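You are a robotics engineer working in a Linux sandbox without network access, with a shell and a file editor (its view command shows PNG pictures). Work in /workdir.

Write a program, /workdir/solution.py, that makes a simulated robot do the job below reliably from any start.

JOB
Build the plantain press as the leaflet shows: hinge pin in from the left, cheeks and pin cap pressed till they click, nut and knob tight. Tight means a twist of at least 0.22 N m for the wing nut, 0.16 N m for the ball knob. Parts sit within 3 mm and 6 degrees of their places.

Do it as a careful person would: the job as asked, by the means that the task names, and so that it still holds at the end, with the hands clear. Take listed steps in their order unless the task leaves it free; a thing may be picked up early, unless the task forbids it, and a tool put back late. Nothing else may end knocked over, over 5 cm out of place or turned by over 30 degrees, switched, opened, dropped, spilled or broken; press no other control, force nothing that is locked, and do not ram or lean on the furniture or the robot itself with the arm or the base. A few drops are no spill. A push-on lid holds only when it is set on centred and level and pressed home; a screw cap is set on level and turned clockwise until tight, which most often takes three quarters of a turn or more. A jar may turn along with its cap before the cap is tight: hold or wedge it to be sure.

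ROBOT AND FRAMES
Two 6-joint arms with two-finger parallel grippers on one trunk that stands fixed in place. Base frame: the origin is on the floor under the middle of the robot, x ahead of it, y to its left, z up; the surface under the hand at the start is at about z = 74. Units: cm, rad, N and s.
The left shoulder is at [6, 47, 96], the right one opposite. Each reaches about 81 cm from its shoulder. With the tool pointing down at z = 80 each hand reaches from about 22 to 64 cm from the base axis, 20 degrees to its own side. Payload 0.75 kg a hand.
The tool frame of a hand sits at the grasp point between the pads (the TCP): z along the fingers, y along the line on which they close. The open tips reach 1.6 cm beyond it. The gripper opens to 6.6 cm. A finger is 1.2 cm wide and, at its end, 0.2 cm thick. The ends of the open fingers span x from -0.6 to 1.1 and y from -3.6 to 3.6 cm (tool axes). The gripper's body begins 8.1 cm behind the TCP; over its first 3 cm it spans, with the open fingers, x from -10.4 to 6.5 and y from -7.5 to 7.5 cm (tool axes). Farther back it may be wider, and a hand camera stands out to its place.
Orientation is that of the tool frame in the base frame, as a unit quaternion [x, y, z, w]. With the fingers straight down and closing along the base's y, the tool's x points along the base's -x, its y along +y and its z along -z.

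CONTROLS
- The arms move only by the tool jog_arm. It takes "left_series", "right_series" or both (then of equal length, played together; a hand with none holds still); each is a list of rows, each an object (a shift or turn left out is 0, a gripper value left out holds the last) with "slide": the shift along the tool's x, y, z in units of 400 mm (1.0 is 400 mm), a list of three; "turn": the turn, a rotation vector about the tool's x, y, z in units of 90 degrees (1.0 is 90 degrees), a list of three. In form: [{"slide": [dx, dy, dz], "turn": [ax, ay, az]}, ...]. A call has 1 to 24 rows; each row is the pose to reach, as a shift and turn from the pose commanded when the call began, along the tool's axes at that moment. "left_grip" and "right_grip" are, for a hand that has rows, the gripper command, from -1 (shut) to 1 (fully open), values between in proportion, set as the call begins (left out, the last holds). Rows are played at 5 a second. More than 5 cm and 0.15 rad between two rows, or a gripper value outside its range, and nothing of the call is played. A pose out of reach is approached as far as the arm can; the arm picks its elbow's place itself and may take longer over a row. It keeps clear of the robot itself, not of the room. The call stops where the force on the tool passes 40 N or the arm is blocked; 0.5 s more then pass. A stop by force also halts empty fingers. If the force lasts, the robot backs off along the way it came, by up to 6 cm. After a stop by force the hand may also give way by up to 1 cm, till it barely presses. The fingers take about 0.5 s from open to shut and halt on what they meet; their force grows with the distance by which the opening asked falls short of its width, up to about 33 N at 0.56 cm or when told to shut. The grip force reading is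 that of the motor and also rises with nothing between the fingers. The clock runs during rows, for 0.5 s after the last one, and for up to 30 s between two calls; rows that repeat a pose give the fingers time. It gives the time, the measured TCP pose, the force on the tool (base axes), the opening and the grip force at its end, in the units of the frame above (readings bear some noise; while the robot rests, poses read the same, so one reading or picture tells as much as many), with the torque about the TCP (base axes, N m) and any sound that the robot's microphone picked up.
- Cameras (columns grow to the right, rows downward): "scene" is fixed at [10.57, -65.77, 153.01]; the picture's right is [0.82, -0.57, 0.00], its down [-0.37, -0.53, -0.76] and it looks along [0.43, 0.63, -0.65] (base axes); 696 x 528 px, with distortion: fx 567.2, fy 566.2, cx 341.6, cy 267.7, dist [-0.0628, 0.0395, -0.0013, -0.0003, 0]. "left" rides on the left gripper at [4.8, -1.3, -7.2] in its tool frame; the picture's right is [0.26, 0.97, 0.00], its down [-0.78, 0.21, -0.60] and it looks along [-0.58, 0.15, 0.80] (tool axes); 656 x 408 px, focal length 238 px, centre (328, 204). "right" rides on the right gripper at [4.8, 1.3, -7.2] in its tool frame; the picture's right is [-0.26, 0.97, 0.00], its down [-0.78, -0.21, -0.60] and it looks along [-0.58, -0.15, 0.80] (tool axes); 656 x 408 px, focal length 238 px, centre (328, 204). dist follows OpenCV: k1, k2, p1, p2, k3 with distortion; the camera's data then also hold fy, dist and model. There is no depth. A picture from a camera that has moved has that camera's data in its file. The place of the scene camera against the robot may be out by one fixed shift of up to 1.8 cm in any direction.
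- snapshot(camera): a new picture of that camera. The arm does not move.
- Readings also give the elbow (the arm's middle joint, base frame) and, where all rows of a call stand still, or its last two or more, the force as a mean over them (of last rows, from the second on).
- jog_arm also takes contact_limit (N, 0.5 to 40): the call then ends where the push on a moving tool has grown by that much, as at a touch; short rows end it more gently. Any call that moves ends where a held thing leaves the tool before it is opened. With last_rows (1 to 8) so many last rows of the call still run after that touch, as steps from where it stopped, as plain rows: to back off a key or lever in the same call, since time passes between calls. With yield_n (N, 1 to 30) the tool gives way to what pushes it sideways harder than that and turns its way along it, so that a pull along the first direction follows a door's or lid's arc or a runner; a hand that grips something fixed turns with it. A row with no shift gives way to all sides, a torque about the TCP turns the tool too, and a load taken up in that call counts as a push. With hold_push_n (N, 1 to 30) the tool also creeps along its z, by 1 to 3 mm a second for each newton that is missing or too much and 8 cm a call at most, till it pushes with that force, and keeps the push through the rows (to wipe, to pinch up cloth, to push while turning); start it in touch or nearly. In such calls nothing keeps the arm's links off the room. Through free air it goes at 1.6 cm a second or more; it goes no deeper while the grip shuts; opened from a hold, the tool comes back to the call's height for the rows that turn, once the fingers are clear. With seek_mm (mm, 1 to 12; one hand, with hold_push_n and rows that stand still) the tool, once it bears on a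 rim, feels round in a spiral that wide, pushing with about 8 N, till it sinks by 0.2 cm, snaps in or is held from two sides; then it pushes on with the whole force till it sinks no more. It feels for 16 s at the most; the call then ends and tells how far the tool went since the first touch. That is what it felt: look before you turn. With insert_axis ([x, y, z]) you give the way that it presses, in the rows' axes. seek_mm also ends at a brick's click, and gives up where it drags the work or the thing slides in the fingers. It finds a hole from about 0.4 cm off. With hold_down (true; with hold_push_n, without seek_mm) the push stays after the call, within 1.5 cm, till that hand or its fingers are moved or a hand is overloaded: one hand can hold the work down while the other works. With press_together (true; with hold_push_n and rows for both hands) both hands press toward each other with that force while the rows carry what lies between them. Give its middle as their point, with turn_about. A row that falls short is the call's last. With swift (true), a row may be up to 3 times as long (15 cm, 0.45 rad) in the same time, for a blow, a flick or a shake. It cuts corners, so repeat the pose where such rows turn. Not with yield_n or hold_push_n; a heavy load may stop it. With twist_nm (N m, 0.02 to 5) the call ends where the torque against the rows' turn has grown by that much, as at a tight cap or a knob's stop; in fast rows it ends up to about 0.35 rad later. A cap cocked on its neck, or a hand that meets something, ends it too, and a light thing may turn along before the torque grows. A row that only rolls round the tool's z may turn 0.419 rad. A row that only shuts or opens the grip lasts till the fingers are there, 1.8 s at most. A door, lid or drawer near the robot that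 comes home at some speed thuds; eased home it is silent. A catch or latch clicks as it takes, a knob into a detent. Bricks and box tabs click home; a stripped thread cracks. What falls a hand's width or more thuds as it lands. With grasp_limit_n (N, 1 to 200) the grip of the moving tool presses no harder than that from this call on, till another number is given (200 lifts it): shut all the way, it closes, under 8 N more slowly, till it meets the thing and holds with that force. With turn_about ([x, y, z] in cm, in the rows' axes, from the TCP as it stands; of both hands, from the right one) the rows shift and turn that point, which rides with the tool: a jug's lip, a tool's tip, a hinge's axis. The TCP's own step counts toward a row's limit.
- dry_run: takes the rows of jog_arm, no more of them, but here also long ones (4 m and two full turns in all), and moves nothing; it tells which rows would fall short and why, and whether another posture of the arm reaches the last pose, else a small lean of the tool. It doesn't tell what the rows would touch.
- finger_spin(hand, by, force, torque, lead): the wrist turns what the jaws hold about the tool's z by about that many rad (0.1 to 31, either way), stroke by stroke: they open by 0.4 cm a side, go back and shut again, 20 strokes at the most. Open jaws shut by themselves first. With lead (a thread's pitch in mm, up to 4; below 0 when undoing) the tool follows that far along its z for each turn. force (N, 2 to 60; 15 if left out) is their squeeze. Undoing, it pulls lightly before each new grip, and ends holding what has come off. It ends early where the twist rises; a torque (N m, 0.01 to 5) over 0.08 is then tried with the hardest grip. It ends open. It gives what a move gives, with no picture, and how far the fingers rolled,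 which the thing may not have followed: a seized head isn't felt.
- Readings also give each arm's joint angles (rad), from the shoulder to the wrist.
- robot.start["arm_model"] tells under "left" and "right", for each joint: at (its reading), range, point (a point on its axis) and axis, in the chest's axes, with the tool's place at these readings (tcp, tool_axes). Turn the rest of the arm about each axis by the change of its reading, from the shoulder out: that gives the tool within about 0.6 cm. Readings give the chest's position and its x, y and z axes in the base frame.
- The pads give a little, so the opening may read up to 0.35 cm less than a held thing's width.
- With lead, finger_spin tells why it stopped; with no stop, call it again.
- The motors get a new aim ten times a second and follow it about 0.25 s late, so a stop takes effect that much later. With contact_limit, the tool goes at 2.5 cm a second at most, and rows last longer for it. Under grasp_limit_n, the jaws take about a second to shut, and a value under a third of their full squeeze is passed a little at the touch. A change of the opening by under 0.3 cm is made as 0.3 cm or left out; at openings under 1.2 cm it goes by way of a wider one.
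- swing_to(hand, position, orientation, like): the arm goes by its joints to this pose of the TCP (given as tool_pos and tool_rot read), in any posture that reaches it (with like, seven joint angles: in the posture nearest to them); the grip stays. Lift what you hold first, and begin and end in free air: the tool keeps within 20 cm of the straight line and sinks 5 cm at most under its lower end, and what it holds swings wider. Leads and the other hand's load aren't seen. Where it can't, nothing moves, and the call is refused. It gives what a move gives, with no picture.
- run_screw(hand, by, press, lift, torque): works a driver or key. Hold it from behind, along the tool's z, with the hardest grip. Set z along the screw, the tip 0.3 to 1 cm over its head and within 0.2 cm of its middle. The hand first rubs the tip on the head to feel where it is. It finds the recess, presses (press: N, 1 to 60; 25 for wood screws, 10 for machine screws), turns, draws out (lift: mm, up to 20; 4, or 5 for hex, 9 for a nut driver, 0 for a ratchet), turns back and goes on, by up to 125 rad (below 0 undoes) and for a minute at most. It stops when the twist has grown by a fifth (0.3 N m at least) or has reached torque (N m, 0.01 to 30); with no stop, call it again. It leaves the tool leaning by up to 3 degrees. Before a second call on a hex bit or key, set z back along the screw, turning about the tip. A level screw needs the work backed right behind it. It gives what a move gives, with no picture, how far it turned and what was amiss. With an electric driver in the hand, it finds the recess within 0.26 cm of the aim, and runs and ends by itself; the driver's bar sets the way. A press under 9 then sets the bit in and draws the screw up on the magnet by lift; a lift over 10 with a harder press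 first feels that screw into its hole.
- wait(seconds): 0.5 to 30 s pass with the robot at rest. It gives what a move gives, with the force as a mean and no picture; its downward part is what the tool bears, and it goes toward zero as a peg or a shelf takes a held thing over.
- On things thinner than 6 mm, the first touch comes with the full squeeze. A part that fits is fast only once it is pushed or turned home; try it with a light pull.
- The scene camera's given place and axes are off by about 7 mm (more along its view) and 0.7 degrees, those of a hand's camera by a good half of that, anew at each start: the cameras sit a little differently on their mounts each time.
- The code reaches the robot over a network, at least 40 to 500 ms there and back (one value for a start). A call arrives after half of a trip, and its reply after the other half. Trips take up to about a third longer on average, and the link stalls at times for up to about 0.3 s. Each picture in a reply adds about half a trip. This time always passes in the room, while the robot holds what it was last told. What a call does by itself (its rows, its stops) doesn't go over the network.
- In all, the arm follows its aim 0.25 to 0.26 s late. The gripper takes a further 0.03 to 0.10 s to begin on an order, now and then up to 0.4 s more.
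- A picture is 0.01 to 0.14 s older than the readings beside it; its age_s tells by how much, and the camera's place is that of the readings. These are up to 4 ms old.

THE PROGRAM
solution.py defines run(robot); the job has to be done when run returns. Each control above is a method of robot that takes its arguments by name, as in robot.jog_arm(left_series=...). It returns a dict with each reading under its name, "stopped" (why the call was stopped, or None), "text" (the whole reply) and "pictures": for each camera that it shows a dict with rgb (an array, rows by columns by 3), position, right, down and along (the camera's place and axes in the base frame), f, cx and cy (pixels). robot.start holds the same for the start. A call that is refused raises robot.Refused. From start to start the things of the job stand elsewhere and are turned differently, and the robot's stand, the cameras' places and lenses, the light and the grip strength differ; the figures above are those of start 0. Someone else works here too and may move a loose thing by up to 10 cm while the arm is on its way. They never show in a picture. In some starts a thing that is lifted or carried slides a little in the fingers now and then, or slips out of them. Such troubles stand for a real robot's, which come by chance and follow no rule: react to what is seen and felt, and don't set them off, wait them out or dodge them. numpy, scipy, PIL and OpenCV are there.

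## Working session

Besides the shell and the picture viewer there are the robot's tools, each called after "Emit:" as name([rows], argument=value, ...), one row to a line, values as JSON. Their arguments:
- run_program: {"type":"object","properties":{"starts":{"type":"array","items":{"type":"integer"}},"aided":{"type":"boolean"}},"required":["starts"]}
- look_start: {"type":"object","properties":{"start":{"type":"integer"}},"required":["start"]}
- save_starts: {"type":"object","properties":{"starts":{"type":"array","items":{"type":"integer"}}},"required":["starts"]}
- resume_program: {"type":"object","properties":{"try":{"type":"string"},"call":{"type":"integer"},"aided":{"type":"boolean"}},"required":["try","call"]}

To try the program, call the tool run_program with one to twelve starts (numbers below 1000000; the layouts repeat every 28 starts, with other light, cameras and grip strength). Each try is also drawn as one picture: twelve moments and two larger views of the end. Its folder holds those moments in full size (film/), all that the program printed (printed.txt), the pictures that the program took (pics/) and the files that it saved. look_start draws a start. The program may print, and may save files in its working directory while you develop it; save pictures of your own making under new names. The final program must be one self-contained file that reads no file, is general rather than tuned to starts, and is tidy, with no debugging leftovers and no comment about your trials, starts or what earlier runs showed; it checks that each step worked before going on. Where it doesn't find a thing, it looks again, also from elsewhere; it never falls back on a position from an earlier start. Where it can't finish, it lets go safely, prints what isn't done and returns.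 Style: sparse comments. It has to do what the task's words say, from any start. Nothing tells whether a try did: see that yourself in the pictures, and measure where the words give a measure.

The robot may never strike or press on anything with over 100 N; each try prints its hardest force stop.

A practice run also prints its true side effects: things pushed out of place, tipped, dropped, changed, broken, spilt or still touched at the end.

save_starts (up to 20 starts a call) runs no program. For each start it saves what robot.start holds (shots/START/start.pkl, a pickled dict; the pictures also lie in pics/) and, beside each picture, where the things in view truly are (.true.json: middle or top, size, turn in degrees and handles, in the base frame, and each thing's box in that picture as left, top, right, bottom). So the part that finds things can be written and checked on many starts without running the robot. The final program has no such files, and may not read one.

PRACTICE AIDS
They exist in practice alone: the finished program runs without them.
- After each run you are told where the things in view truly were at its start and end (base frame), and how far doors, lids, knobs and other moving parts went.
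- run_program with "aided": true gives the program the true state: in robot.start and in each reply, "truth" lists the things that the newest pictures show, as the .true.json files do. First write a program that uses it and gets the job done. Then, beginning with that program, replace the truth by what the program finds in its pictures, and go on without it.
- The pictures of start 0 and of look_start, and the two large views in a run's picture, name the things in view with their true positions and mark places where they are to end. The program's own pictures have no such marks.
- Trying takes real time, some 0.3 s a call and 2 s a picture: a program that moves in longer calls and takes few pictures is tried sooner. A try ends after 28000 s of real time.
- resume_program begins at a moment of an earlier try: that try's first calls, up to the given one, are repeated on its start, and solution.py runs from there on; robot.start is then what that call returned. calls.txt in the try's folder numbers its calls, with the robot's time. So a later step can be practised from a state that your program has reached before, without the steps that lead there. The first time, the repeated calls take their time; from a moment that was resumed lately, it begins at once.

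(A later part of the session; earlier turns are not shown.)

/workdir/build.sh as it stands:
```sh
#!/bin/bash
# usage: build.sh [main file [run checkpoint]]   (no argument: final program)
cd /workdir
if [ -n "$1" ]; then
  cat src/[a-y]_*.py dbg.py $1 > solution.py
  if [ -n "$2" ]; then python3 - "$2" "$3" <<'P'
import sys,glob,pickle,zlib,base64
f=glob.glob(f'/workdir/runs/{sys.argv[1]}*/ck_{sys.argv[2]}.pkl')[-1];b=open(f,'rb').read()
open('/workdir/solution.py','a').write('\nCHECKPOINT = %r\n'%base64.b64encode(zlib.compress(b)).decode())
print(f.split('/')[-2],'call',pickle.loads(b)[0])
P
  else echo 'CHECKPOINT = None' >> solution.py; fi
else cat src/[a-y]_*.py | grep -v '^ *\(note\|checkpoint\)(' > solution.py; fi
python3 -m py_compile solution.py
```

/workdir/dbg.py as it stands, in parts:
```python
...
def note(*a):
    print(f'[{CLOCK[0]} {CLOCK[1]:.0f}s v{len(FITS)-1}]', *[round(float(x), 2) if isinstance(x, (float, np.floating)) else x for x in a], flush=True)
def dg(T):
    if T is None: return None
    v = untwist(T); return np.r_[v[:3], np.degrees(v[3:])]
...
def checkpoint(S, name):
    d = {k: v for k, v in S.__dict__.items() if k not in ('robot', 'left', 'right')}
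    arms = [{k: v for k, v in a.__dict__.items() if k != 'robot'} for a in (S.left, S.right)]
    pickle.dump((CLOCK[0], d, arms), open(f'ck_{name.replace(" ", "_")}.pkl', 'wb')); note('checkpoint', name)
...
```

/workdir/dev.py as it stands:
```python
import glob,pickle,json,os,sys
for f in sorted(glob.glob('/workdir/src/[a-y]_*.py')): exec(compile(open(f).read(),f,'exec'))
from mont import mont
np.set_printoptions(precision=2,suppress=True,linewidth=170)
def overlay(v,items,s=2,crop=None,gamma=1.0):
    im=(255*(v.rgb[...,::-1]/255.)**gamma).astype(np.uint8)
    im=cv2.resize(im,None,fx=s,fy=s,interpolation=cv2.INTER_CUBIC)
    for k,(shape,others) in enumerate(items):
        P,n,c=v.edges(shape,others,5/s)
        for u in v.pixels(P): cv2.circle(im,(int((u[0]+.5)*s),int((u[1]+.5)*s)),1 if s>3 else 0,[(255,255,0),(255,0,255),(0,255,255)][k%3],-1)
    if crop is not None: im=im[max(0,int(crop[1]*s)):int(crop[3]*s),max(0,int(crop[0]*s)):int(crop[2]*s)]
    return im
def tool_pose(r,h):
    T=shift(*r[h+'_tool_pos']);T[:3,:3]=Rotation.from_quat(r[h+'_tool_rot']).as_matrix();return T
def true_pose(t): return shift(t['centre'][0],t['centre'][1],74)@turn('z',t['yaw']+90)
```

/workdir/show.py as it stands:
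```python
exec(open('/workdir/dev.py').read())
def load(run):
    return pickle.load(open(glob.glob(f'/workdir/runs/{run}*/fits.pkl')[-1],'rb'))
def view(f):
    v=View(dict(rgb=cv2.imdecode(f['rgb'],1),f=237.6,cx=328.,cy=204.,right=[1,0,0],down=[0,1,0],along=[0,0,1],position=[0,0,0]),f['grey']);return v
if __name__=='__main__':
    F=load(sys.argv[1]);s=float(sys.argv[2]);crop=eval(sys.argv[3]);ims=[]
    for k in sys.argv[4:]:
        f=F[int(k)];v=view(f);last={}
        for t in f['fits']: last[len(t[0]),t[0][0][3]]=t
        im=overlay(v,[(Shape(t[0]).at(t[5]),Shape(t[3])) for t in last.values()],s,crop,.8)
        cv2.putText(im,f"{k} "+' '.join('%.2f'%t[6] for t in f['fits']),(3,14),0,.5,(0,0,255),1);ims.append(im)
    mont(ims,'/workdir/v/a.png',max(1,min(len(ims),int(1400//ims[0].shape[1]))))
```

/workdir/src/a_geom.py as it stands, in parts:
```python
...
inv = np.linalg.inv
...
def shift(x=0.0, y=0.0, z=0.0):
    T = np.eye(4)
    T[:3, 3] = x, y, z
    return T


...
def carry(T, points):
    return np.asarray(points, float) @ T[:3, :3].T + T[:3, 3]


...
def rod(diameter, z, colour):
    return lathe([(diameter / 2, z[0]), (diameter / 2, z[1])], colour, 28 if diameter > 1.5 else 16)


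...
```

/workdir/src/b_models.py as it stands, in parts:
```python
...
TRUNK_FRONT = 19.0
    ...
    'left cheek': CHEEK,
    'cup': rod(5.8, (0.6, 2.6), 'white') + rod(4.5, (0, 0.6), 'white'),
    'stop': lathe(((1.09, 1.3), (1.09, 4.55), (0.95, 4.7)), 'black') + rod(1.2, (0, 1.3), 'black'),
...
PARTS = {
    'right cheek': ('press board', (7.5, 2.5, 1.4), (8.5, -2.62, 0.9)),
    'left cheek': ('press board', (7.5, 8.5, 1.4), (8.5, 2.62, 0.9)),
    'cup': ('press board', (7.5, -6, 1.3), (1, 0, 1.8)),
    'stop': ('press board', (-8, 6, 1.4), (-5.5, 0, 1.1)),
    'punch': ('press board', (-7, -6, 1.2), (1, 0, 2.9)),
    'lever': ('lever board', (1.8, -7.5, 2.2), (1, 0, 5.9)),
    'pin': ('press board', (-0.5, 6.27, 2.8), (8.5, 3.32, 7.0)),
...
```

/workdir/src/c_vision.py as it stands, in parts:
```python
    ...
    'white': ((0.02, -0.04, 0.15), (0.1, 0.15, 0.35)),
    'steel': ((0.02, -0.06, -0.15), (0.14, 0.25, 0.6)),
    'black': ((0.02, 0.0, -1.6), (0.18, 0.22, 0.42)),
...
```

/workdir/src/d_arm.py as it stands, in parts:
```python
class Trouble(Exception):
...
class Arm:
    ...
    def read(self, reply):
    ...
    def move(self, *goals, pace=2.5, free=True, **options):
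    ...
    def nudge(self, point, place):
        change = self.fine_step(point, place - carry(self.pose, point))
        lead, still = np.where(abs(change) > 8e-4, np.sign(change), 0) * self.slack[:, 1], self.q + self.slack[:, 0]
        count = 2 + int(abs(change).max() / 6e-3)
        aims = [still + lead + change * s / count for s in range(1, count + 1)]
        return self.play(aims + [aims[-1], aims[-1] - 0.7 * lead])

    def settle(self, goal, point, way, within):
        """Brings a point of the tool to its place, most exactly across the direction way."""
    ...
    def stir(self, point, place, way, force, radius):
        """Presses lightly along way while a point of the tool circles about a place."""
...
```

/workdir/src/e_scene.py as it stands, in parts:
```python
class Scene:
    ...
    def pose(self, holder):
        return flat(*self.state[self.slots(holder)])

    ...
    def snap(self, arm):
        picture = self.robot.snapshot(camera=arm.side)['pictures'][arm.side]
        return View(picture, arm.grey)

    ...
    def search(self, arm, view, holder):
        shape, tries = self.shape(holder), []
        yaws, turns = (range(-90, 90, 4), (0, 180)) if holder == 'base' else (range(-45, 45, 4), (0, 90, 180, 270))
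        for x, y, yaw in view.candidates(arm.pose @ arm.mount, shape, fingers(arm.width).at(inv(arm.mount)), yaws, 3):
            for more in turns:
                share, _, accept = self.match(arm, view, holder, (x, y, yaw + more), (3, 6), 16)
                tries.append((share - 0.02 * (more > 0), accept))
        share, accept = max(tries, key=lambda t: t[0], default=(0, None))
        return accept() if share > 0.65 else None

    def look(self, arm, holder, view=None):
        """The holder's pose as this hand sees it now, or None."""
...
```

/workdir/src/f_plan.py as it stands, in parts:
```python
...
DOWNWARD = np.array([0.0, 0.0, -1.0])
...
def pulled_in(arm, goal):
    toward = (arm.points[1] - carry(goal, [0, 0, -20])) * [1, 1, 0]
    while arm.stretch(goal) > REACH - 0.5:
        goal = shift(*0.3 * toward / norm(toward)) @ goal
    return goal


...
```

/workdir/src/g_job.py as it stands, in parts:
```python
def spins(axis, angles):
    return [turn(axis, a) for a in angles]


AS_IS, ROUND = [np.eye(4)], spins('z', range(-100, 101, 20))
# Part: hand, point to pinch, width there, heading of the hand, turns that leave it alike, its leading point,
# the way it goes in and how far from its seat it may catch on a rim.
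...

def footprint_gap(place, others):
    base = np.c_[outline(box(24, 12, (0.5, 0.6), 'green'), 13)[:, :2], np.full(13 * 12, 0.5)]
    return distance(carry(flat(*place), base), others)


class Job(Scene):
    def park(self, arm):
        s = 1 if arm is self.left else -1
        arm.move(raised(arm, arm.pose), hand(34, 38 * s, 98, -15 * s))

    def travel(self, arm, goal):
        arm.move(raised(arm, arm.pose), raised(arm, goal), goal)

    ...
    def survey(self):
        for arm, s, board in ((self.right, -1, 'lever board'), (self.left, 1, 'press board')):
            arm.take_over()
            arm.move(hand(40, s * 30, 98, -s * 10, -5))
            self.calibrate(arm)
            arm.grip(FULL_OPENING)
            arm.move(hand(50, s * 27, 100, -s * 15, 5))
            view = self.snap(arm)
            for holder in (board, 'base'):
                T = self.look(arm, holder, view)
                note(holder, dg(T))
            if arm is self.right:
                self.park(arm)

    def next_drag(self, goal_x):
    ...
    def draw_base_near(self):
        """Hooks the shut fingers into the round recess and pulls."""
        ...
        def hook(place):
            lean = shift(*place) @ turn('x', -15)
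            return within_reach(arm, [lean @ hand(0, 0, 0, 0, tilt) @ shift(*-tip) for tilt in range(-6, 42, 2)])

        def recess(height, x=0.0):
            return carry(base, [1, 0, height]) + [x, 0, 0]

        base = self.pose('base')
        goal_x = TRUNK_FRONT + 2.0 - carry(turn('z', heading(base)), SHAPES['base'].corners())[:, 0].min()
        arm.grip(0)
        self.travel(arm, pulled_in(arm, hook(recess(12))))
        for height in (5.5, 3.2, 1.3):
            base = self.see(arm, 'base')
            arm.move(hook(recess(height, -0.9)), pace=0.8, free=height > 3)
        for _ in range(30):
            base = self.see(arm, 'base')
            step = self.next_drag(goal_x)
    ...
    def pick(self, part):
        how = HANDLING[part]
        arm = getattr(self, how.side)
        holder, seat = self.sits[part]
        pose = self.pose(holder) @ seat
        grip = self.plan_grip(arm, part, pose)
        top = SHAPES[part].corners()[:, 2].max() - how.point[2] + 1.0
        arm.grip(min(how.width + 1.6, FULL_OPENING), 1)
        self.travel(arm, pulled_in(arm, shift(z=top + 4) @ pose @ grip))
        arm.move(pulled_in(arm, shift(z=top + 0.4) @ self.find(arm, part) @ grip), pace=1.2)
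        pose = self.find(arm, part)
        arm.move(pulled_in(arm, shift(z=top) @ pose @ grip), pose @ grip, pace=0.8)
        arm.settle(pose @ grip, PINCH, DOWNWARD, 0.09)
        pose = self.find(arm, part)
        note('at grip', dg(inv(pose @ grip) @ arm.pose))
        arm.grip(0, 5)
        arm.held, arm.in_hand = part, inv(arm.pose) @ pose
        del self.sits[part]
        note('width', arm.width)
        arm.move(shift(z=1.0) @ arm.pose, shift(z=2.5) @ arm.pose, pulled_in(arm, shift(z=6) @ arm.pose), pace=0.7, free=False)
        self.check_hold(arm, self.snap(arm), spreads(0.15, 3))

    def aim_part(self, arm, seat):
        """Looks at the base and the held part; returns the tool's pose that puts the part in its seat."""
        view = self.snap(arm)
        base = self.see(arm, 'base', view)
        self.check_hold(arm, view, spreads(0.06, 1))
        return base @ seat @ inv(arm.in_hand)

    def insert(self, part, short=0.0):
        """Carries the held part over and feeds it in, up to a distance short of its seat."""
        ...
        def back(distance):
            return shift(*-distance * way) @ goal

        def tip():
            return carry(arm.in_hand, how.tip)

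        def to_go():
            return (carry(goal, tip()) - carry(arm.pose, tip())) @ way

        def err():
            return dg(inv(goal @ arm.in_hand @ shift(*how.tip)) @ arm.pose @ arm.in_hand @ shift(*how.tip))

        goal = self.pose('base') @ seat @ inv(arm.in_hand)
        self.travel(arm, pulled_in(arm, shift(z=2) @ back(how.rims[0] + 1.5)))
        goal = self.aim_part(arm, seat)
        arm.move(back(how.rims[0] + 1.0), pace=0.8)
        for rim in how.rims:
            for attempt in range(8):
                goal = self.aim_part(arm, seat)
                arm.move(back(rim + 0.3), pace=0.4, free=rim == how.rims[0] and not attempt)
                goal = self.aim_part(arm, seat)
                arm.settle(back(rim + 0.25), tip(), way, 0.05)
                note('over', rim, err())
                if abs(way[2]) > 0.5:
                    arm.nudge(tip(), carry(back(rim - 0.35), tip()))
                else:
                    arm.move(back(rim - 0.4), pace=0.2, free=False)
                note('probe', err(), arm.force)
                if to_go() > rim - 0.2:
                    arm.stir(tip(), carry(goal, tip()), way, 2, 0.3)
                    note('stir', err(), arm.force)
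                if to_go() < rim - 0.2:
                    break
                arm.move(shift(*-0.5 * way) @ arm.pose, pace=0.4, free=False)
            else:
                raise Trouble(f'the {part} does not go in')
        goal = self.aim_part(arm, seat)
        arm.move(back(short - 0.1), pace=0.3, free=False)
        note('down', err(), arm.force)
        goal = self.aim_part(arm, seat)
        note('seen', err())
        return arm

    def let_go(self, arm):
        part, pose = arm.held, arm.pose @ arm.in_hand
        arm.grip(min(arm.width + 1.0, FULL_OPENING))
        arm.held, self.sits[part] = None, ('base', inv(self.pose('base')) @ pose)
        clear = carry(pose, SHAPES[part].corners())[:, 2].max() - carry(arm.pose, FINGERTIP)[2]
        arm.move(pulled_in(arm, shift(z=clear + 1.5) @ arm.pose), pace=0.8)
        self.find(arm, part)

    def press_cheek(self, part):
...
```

```bash
cd /workdir && python3 show.py 025 3 "(200,60,460,260)" 74 75 76 77
```

```text
(no output)
```

View /workdir/v/a.png

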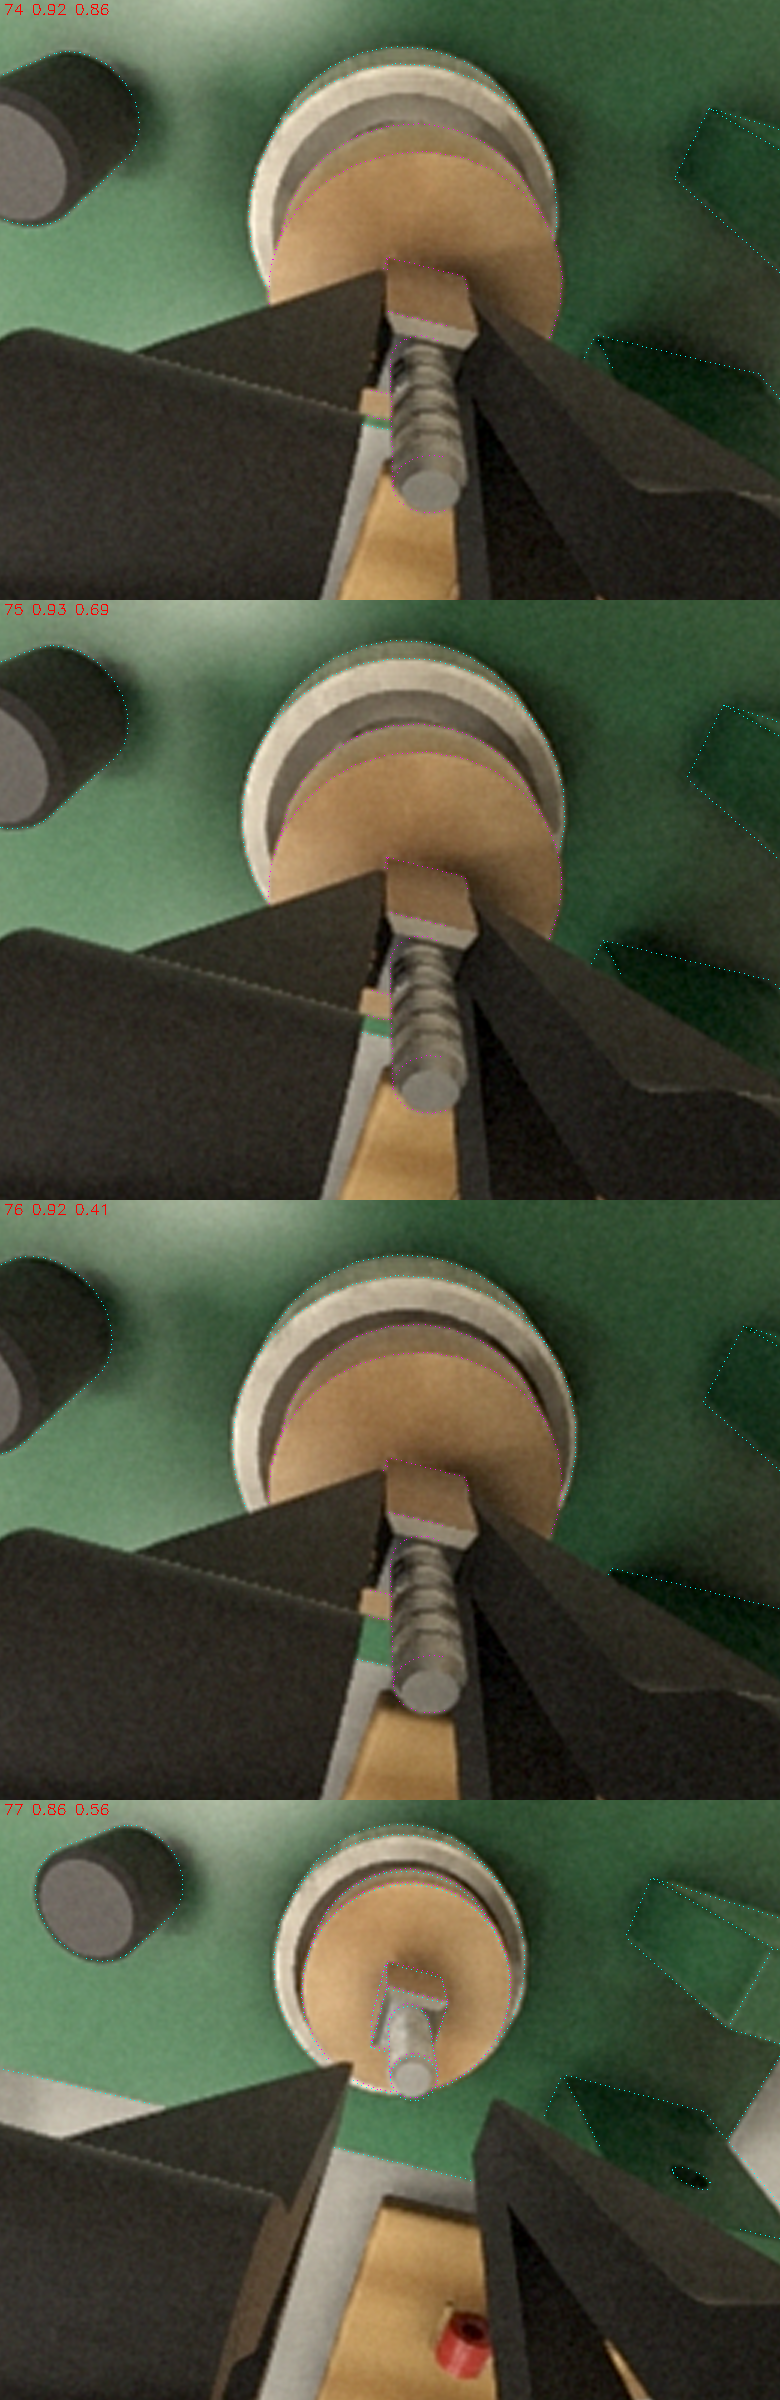

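```bash
cd /workdir && python3 - <<'P'
s=open('src/c_vision.py').read()
s=s.replace("""    'steel': (""","""    'hollow': ((0.08, -0.12, -0.7), (0.16, 0.25, 0.8)),
    'steel': (""",1)
open('src/c_vision.py','w').write(s)
s=open('src/b_models.py').read()
s=s.replace("""rod(4.5, (0, 0.6), 'white'),""","""rod(4.5, (0, 0.6), 'white') + rod(4.9, (2.6, 2.61), 'hollow'),""")
s=s.replace("(8.5, -2.62, 0.9)","(8.5, -2.62, 0.95)").replace("(8.5, 2.62, 0.9)","(8.5, 2.62, 0.95)").replace("(-5.5, 0, 1.1)","(-5.5, 0, 1.2)").replace("(1, 0, 2.9)","(1, 0, 3.05)").replace("(1, 0, 1.8)","(1, 0, 1.85)").replace("(1, 0, 5.9)","(1, 0, 6.0)")
open('src/b_models.py','w').write(s)
s=open('src/e_scene.py').read()
s=s.replace("yaws, turns = (range(-90, 90, 4), (0, 180)) if holder == 'base'","yaws, turns = (range(-90, 90, 4), (0,)) if holder == 'base'")
open('src/e_scene.py','w').write(s)
s=open('src/g_job.py').read()
a=s.index("# Part: hand, point");b=s.index("def footprint_gap")
s=s[:a]+'''FOOT, PIN_END = (0, 0, 0), (0, -7.9, 0)
# Part: hand, point to pinch, width there, heading of the hand, turns that leave it alike, the way it goes in,
# and the rims on that way: how far from the seat each is met, and by which point of the part.
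Handling = namedtuple('Handling', 'side point width yaw turns way rims')
HANDLING = {
    'right cheek': Handling('left', (0, 0, 5.0), 1.4, 0, AS_IS, DOWNWARD, [(1.45, FOOT)]),
    'left cheek': Handling('left', (0, 0, 5.0), 1.4, 0, AS_IS, DOWNWARD, [(1.45, FOOT)]),
    'cup': Handling('left', (0, 0, 1.5), 5.8, 0, ROUND, DOWNWARD, [(0.6, FOOT)]),
    'stop': Handling('left', (0, 0, 2.9), 2.2, 0, ROUND, DOWNWARD, [(1.25, FOOT)]),
    'punch': Handling('left', (0, 0, 3.75), 1.2, 0, spins('z', (0, -90)), DOWNWARD, [(1.4, FOOT)]),
    'lever': Handling('right', (-2.6, 0, 0.9), 3.6, 0, AS_IS, DOWNWARD, [(4.3, FOOT), (3.0, (7.5, 0, 0)), (1.8, FOOT)]),
    'pin': Handling('left', (0, 0.8, -0.1), 1.8, -90, spins('y', range(-30, 31, 10)), (0, -1, 0),
                    [(7.9, PIN_END), (6.4, PIN_END), (2.7, PIN_END)]),
    'cap': Handling('right', (0, -1.05, -0.1), 2.0, 90, spins('y', range(-30, 31, 10)), (0, 1, 0), [(1.3, FOOT)]),
    'washer': Handling('right', (0, 0, 0.25), 2.7, 0, ROUND, DOWNWARD, [(2.1, FOOT)]),
    'nut': Handling('right', (0, 0, 1.45), 4.1, 0, spins('z', (0, 180)), DOWNWARD, [(1.6, FOOT)]),
    'knob': Handling('right', (0, 0, 2.9), 3.7, 0, ROUND, DOWNWARD, [(1.6, FOOT)]),
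}


'''+s[b:]
s=s.replace('''            view = self.snap(arm)
            for holder in (board, 'base'):
                T = self.look(arm, holder, view)
                note(holder, dg(T))
            if arm is self.right:
                self.park(arm)
''','''            note(board, dg(self.look(arm, board)))
            if arm is self.right:
                self.park(arm)
        note(dg(self.look(self.left, 'base')))
''')
s=s.replace("goal_x = TRUNK_FRONT + 2.0","goal_x = TRUNK_FRONT + 2.8")
s=s.replace('''        arm = getattr(self, how.side)
        holder, seat = self.sits[part]
''','''        arm = getattr(self, how.side)
        other = self.left if arm is self.right else self.right
        if abs(other.pose[1, 3]) < 33 and not other.held:
            self.park(other)
        holder, seat = self.sits[part]
''')
a=s.index("        def tip():");b=s.index("    def let_go")
s=s[:a]+'''        def tip():
            return carry(arm.in_hand, point)

        def to_go():
            return (carry(goal, tip()) - carry(arm.pose, tip())) @ way

        def err():
            return dg(inv(goal @ arm.in_hand @ shift(*point)) @ arm.pose @ arm.in_hand @ shift(*point))

        goal, first = self.pose('base') @ seat @ inv(arm.in_hand), how.rims[0][0]
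        self.travel(arm, pulled_in(arm, shift(z=2) @ back(first + 1.5)))
        goal = self.aim_part(arm, seat)
        arm.move(back(first + 1.0), pace=0.8)
        for rim, point in how.rims:
            for attempt in range(8):
                goal = self.aim_part(arm, seat)
                arm.move(back(rim + 0.3), pace=0.4, free=rim == first and not attempt)
                goal = self.aim_part(arm, seat)
                arm.settle(back(rim + 0.25), tip(), way, 0.05)
                note('over', rim, err())
                if abs(way[2]) > 0.5:
                    arm.nudge(tip(), carry(back(rim - 0.45), tip()))
                else:
                    arm.move(back(rim - 0.45), pace=0.2, free=False)
                goal = self.aim_part(arm, seat)
                note('probe', err(), arm.force)
                if to_go() > rim - 0.2:
                    arm.stir(tip(), carry(goal, tip()), way, 2, 0.3)
                    goal = self.aim_part(arm, seat)
                    note('stir', err(), arm.force)
                if to_go() < rim - 0.2:
                    break
                arm.move(shift(*-0.5 * way) @ arm.pose, pace=0.4, free=False)
            else:
                raise Trouble(f'the {part} does not go in')
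        arm.move(back(short - 0.1), pace=0.3, free=False)
        goal = self.aim_part(arm, seat)
        note('down', err(), arm.force)
        return arm

'''+s[b:]
open('src/g_job.py','w').write(s)
P
cat > m2.py <<'P'
def main(robot):
    S=Job(robot);S.survey()
    S.draw_base_near();checkpoint(S,'drag')
    for p in ('right cheek','left cheek','cup','stop','punch','lever'):
        S.left.heard=''
        S.pick(p);checkpoint(S,'got '+p);arm=S.insert(p,.2*('cheek' in p));S.let_go(arm)
        if 'cheek' in p:S.press_cheek(p)
        checkpoint(S,p)
P
./build.sh m2.py
```

```text
(no output)
```

Emit:
run_program(starts=[0])

```text
start 0: the program ran to its end; ended at 580 s after 329 calls; force stops 0; side effects: press lever is still touched; picture: runs/029_start0/film.png
truly, at the start (base frame, cm): press base middle [58.1, 11.1, 75.2], turned -87.0 degrees; lever stop middle [44.3, 41.8, 77.7], turned -89.0 degrees; cup mould middle [60.1, 30.2, 76.6], turned -89.0 degrees; punch middle [45.6, 29.9, 78.8], turned -89.0 degrees; press lever middle [48.5, -17.2, 78.1], turned -92.0 degrees; hinge pin middle [51.8, 38.9, 76.8], turned 1.0 degrees; thick washer middle [41.1, -8.4, 76.3], turned -92.0 degrees; hinge cheek middle [59.8, 44.7, 79.4], turned -89.0 degrees; hinge cheek middle [59.9, 38.7, 79.4], turned -89.0 degrees; pin cap middle [41.3, -1.9, 76.2], turned -2.0 degrees; wing nut middle [49.3, -3.7, 76.3], turned -92.0 degrees; ball knob middle [56.7, -5.4, 77.7], turned -92.0 degrees; press board middle [52.5, 36.0, 75.4], turned -89.0 degrees; lever board middle [49.1, -9.7, 75.4], turned -92.0 degrees
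truly, at the end (base frame, cm): press base middle [32.3, 10.1, 75.2], turned -89.0 degrees; lever stop middle [26.9, 10.0, 77.5], turned -145.0 degrees; cup mould middle [33.4, 10.2, 77.1], turned -110.0 degrees; punch middle [33.5, 10.2, 80.5], turned 178.0 degrees; press lever middle [26.9, 10.4, 82.6], turned -92.0 degrees; hinge pin middle [51.7, 38.9, 76.8], turned 1.0 degrees; thick washer middle [41.1, -8.4, 76.3], turned -92.0 degrees; hinge cheek middle [40.8, 12.9, 79.0], turned -89.0 degrees; hinge cheek middle [40.9, 7.7, 79.0], turned -89.0 degrees; pin cap middle [41.3, -1.9, 76.2], turned -2.0 degrees; wing nut middle [49.3, -3.7, 76.3], turned -92.0 degrees; ball knob middle [56.7, -5.4, 77.7], turned -92.0 degrees; press board middle [52.3, 36.1, 75.4], turned -89.0 degrees; lever board middle [49.1, -9.7, 75.4], turned -92.0 degrees
5 -1.14  0.14  2.06]
[282 499s v94] probe [ 0.01  0.47  2.43 -0.02 -0.74  0.74] [-2.6 -2.7  6.3]
[284 505s v95] hold 0.3 3.54 [ 0.    0.12  0.01 -1.1  -0.7   2.14]
[284 505s v95] stir [-0.32  0.4   2.29 -0.44 -0.25  0.9 ] [-3.  -5.4  5.9]
[286 507s v96] hold 0.35 3.54 [-0.    0.11  0.03 -1.25  0.29  2.25]
[288 510s v97] hold 0.29 3.54 [-0.    0.13 -0.02 -1.03 -1.09  2.09]
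[294 520s v97] over 1.8 [-0.09  0.14  2.26  0.21 -0.14  0.07]
[296 522s v98] hold 0.3 3.54 [-0.    0.11 -0.01 -1.01 -0.8   1.95]
[296 522s v98] probe [-0.18  0.48  2.15  0.22 -0.68  0.8 ] [-0.7  6.5  5. ]
[298 528s v99] hold 0.29 3.54 [ 0.    0.12  0.02 -1.11 -0.23  2.11]
[298 528s v99] stir [-0.87  0.34  1.7  -0.76 -0.35  0.77] [ -3.2 -11.9   3.6]
[300 530s v100] hold 0.29 3.54 [ 0.    0.12  0.01 -1.08 -0.34  2.1 ]
[302 533s v101] hold 0.29 3.54 [-0.    0.13 -0.01 -1.05 -0.87  2.03]
[306 541s v101] over 1.8 [ 0.02  0.01  2.15 -0.14 -0.17 -0.17]
[308 542s v102] hold 0.3 3.54 [-0.    0.12 -0.01 -1.01 -0.82  2.  ]
[308 542s v102] probe [-0.01  0.38  2.13  0.37 -0.45  0.37] [-1.3  3.3  4.9]
[310 548s v103] hold 0.28 3.54 [ 0.    0.12  0.02 -1.13 -0.13  2.12]
[310 548s v103] stir [-0.73  0.31  1.64 -0.22  0.27  0.35] [-3.7 -9.3  4.1]
[312 550s v104] hold 0.3 3.54 [ 0.    0.12  0.01 -1.11 -0.09  2.1 ]
[314 553s v105] hold 0.29 3.54 [ 0.    0.12  0.02 -1.14 -0.18  2.09]
[320 563s v105] over 1.8 [-0.07  0.02  1.99  0.05  0.3  -0.02]
[322 564s v106] hold 0.3 3.54 [-0.    0.12  0.01 -1.07 -0.42  2.05]
[322 564s v106] probe [-0.1   0.39  1.96  0.36 -0.12  0.46] [-2.1 -4.1  1.7]
[324 570s v107] hold 0.3 3.54 [-0.    0.12  0.01 -1.15 -0.37  2.08]
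[324 570s v107] stir [-0.69  0.33  1.53 -0.37  0.4   0.43] [-2.6 -3.3  4.6]
[326 574s v108] hold 0.29 3.54 [-0.    0.13 -0.   -1.05 -0.83  2.  ]
[326 574s v108] down [ 0.35  0.83  1.63  1.23 -0.94  0.84] [-5.  -9.5 10.3]
Traceback (most recent call last):
  File "solution.py", line 1032, in run
    try: main(Spy(robot))
         ~~~~^^^^^^^^^^^^
  File "solution.py", line 1040, in main
    S.pick(p);checkpoint(S,'got '+p);arm=S.insert(p,.2*('cheek' in p));S.let_go(arm)
                                                                       ~~~~~~~~^^^^^
  File "solution.py", line 965, in let_go
    self.find(arm, part)
    ~~~~~~~~~^^^^^^^^^^^
  File "solution.py", line 863, in find
    under = self.see(arm, holder, view)
  File "solution.py", line 773, in see
    raise Trouble(f'the {holder} is not to be seen')
<run_path>.Trouble: the base is not to be seen
```

```bash
cd /workdir; sed -n '/checkpoint punch/,$p' runs/029_start0/printed.txt | head -50 | cut -c1-150; grep -E 'over|probe|stir|down|press |checkpoint' runs/029_start0/printed.txt | sed -n '1,40p' | cut -c1-130
```

```text
[216 388s v75] checkpoint punch
[218 395s v75] grip lever (40, 4, np.float64(0.3123800698017969), np.float64(3.4454059850790792)) [ -3.12  -0.08   2.03   1.78 139.93   4.89]
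[221 401s v76] find lever 1.0 [-0.02 -0.    0.02 -0.03 -0.03 -0.08]
[223 404s v77] find lever 0.99 [-0.06 -0.01  0.04 -0.03  0.02 -0.11]
[231 418s v78] find lever 0.98 [-0.03 -0.01  0.03 -0.    0.06 -0.17]
[231 418s v78] at grip [ 0.08  0.02 -0.01  0.27 -0.01  1.46]
[232 421s v78] width 3.54
[234 424s v79] hold 1.0 3.54 [ 0.05 -0.06  0.06  3.47  0.06 -0.94]
[234 424s v79] checkpoint got lever
[237 431s v80] hold 0.99 3.54 [-0.   -0.01  0.01  0.12  0.01 -0.13]
[239 434s v81] hold 0.97 3.54 [-0.01  0.01  0.01 -0.16 -0.08  0.1 ]
[241 437s v82] hold 0.97 3.54 [-0.   -0.    0.01 -0.01 -0.09 -0.03]
[247 447s v82] over 4.3 [-0.08  0.06  4.45  0.13  0.24  0.08]
[249 449s v83] hold 0.97 3.54 [-0.01 -0.    0.    0.1  -0.05 -0.04]
[249 449s v83] probe [ 0.1   0.02  4.07 -0.06 -0.03 -0.11] [-1.4 -7.5 -0.9]
[250 449s v84] hold 0.97 3.54 [-0.01  0.    0.    0.07 -0.01  0.  ]
[252 452s v85] hold 0.64 3.54 [-0.02 -0.03  0.11 -0.16 -1.29 -0.19]
[258 462s v85] over 3.0 [-0.01 -0.03  3.49  0.2   0.01 -0.25]
[260 464s v86] hold 0.51 3.54 [ 0.06  0.03  0.23  0.58 -1.7   1.01]
[260 464s v86] probe [ 0.13  0.18  4.01  0.76 -2.27  0.9 ] [-1.4 -6.   2.9]
[262 470s v87] hold 0.49 3.54 [ 0.08  0.05  0.28 -0.   -1.77  1.02]
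[262 470s v87] stir [-0.36 -0.09  3.29  0.56 -1.21  0.42] [-0.7 -1.   0.9]
[264 472s v88] hold 0.49 3.54 [ 0.08  0.05  0.27  0.04 -1.86  1.01]
[266 474s v89] hold 0.48 3.54 [ 0.08  0.04  0.29  0.08 -2.27  0.9 ]
[267 476s v89] over 3.0 [ 0.   -0.01  3.2  -0.17  0.14 -0.1 ]
[269 478s v90] hold 0.48 3.54 [ 0.08  0.05  0.31 -0.05 -1.97  1.08]
[269 478s v90] probe [ 0.02  0.06  3.18 -0.3  -0.04 -0.08] [-1.3 -5.3  1.2]
[271 484s v91] hold 0.33 3.54 [ 0.    0.09  0.07 -1.17 -0.34  1.9 ]
[271 484s v91] stir [-0.26 -0.21  2.59 -0.68  0.83 -0.35] [-1.6 -8.2  0.5]
[272 484s v92] hold 0.33 3.54 [ 0.    0.09  0.07 -1.15 -0.42  1.87]
[274 487s v93] hold 0.34 3.54 [-0.    0.1   0.06 -1.27  0.38  2.12]
[280 497s v93] over 1.8 [-0.03  0.04  2.37 -0.23 -0.26  0.04]
[282 499s v94] hold 0.33 3.54 [ 0.    0.1   0.05 -1.14  0.14  2.06]
[282 499s v94] probe [ 0.01  0.47  2.43 -0.02 -0.74  0.74] [-2.6 -2.7  6.3]
[284 505s v95] hold 0.3 3.54 [ 0.    0.12  0.01 -1.1  -0.7   2.14]
[284 505s v95] stir [-0.32  0.4   2.29 -0.44 -0.25  0.9 ] [-3.  -5.4  5.9]
[286 507s v96] hold 0.35 3.54 [-0.    0.11  0.03 -1.25  0.29  2.25]
[288 510s v97] hold 0.29 3.54 [-0.    0.13 -0.02 -1.03 -1.09  2.09]
[294 520s v97] over 1.8 [-0.09  0.14  2.26  0.21 -0.14  0.07]
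[296 522s v98] hold 0.3 3.54 [-0.    0.11 -0.01 -1.01 -0.8   1.95]
[296 522s v98] probe [-0.18  0.48  2.15  0.22 -0.68  0.8 ] [-0.7  6.5  5. ]
[298 528s v99] hold 0.29 3.54 [ 0.    0.12  0.02 -1.11 -0.23  2.11]
[298 528s v99] stir [-0.87  0.34  1.7  -0.76 -0.35  0.77] [ -3.2 -11.9   3.6]
[300 530s v100] hold 0.29 3.54 [ 0.    0.12  0.01 -1.08 -0.34  2.1 ]
[302 533s v101] hold 0.29 3.54 [-0.    0.13 -0.01 -1.05 -0.87  2.03]
[306 541s v101] over 1.8 [ 0.02  0.01  2.15 -0.14 -0.17 -0.17]
[308 542s v102] hold 0.3 3.54 [-0.    0.12 -0.01 -1.01 -0.82  2.  ]
[308 542s v102] probe [-0.01  0.38  2.13  0.37 -0.45  0.37] [-1.3  3.3  4.9]
[310 548s v103] hold 0.28 3.54 [ 0.    0.12  0.02 -1.13 -0.13  2.12]
[310 548s v103] stir [-0.73  0.31  1.64 -0.22  0.27  0.35] [-3.7 -9.3  4.1]
[19 30s v5] press board [52.66 36.18 74.06  0.    0.04  3.62]
[41 78s v16] checkpoint drag
[56 106s v20] checkpoint got right cheek
[69 129s v23] over 1.45 [ 0.02 -0.13  1.75 -0.28  0.13 -0.04]
[71 131s v24] probe [ 0.14 -0.16  1.47 -0.28  0.04 -0.08] [-4.6  6.2  1.3]
[73 137s v25] stir [-0.02  0.02  1.06 -0.33 -0.1   0.14] [0.  0.3 0.1]
[75 140s v26] down [ 0.03 -0.02  0.24  0.16  0.01 -0.09] [ 0.1 -1.  -0.5]
[83 153s v28] press 16 [ 3.1 -4.1 13.6] [-0.09 -0.15 -0.34  0.56 -0.32 -0.06]
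[84 154s v28] press 24 [-0.1  0.7 20.8] [-0.03  0.03 -0.23  0.1  -0.09  0.06]
[85 156s v28] checkpoint right cheek
[99 182s v32] checkpoint got left cheek
[108 198s v35] over 1.45 [ 0.02  0.02  1.63 -0.09 -0.09 -0.11]
[110 200s v36] probe [ 0.15 -0.21  1.53 -0.66 -0.46 -0.21] [-4.6  2.4  1.9]
[112 206s v37] stir [-0.06  0.    1.27  0.03 -0.5   0.09] [0.  0.4 0.7]
[117 213s v39] over 1.45 [ 0.02 -0.03  1.6  -0.52 -0.05 -0.07]
[119 215s v40] probe [ 0.16 -0.22  1.52 -0.53 -0.25 -0.51] [-4.7  4.7  3.3]
[121 221s v41] stir [-0.09  0.    1.15 -0.11 -0.2   0.19] [-1.1  0.5  0.1]
[123 223s v42] down [ 0.05 -0.07  0.24  0.01 -0.35 -0.31] [-3.3  3.3 -0.1]
[131 237s v44] press 16 [ 1.9 -1.  13.4] [-0.29 -0.4  -0.37  1.11 -0.85 -0.09]
[132 238s v44] press 24 [ 0.3 -0.1 22.7] [-0.2  -0.15 -0.27  0.66 -0.5  -0.09]
[133 240s v44] checkpoint left cheek
[143 259s v48] checkpoint got cup
[150 272s v51] over 0.6 [-0.01  0.03  0.91 -0.01 -0.1   0.31]
[152 275s v52] probe [ 0.18 -0.16  0.64 -0.51 -0.88  0.52] [-2.7  2.4  2.9]
[154 280s v53] stir [-0.05 -0.01  0.24 -0.76 -1.87  0.6 ] [-0.5  0.6  1.9]
[156 282s v54] down [-0.06  0.05  0.07 -0.38 -0.21 -0.27] [-3.4  3.2  1.3]
[159 287s v55] checkpoint cup
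[170 308s v59] checkpoint got stop
[181 328s v62] over 1.25 [ 0.01 -0.02  1.52 -0.07  0.41  0.06]
[183 330s v63] probe [0.02 0.01 0.82 0.05 0.64 0.1 ] [-1.3  1.7 -0.1]
[185 333s v64] down [ 0.03  0.02  0.06  0.09  0.1  -0.08] [-1.3  1.2  4.5]
[188 337s v65] checkpoint stop
[199 358s v69] checkpoint got punch
[209 378s v72] over 1.4 [ 0.01 -0.05  1.6   0.11  0.06 -0.05]
[211 380s v73] probe [ 0.03  0.07  0.99  0.27  0.26 -0.28] [-1.3  1.7 -0.9]
[213 382s v74] down [ 0.12  0.12  0.04  0.35 -0.   -0.12] [0.9 0.  2.6]
[216 388s v75] checkpoint punch
[234 424s v79] checkpoint got lever
[247 447s v82] over 4.3 [-0.08  0.06  4.45  0.13  0.24  0.08]
[249 449s v83] probe [ 0.1   0.02  4.07 -0.06 -0.03 -0.11] [-1.4 -7.5 -0.9]
```

```bash
cd /workdir && python3 show.py 029 1 None 79 83 85 86 90 93
```

```text
(no output)
```

View /workdir/v/a.png

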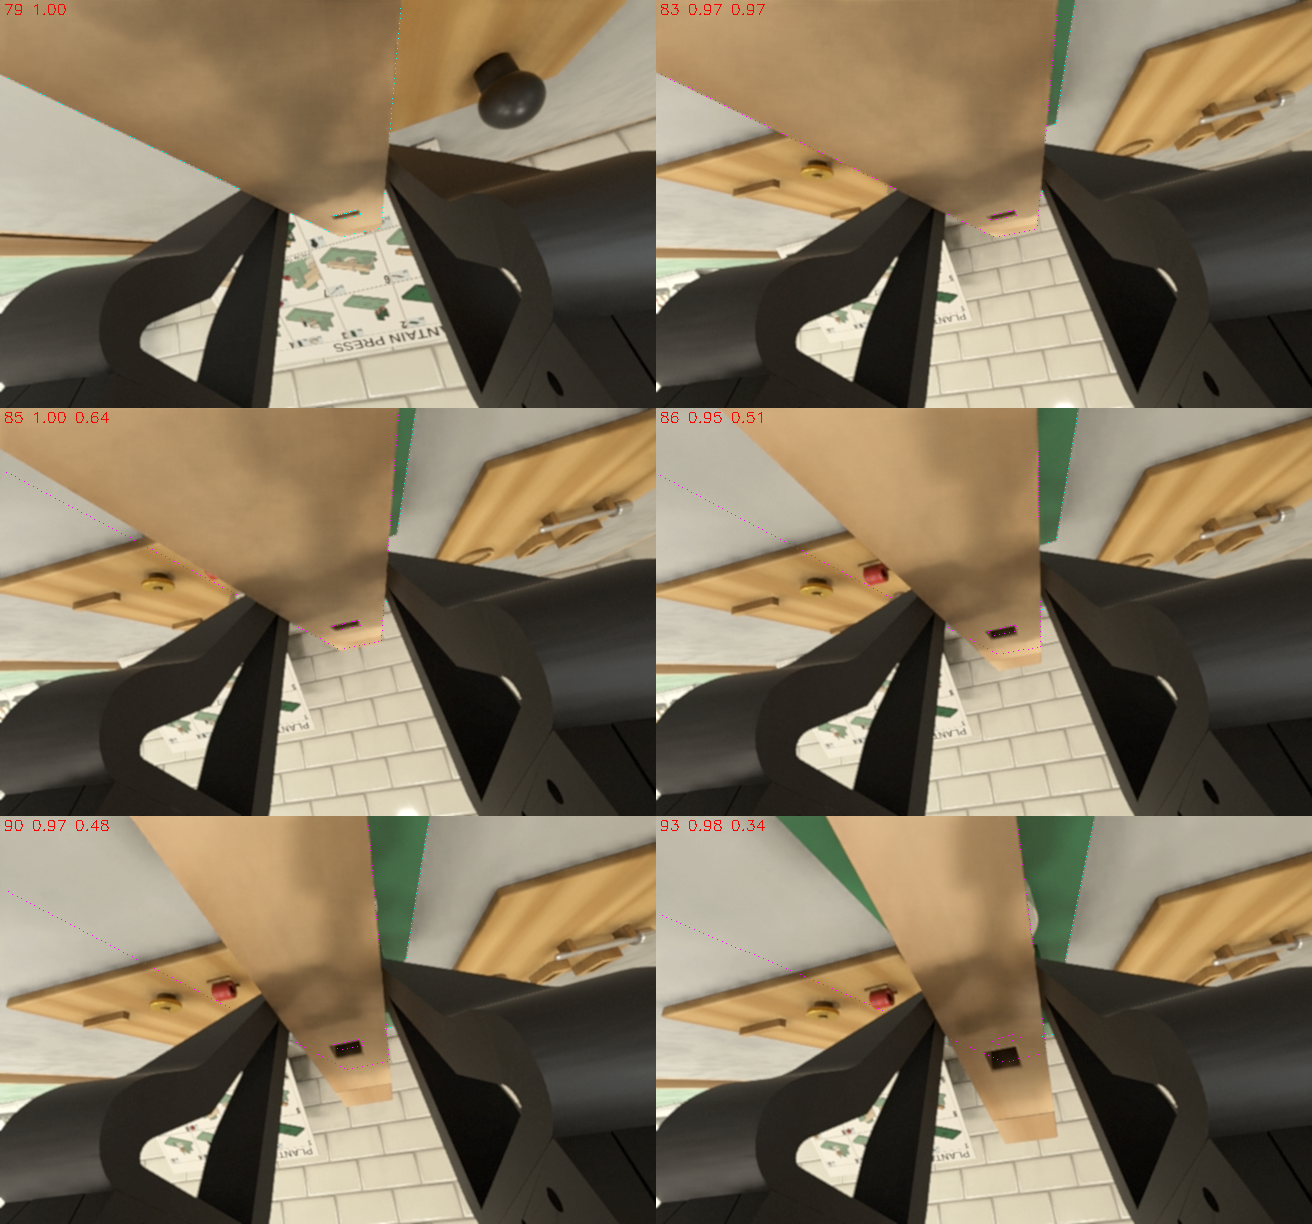

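```bash
cd /workdir
python3 -c "
import pickle,numpy as np;d=pickle.load(open('shots/0/start.pkl','rb'));print(np.degrees(d['arm_model']['left']['range']).round(0).tolist())"; python3 show.py 029 2 "(60,20,600,330)" 2 76
```

```text
[[-175.0, 175.0], [-104.0, 70.0], [0.0, 0.0], [2.0, 178.0], [-175.0, 175.0], [-105.0, 126.0], [-175.0, 175.0]]
```

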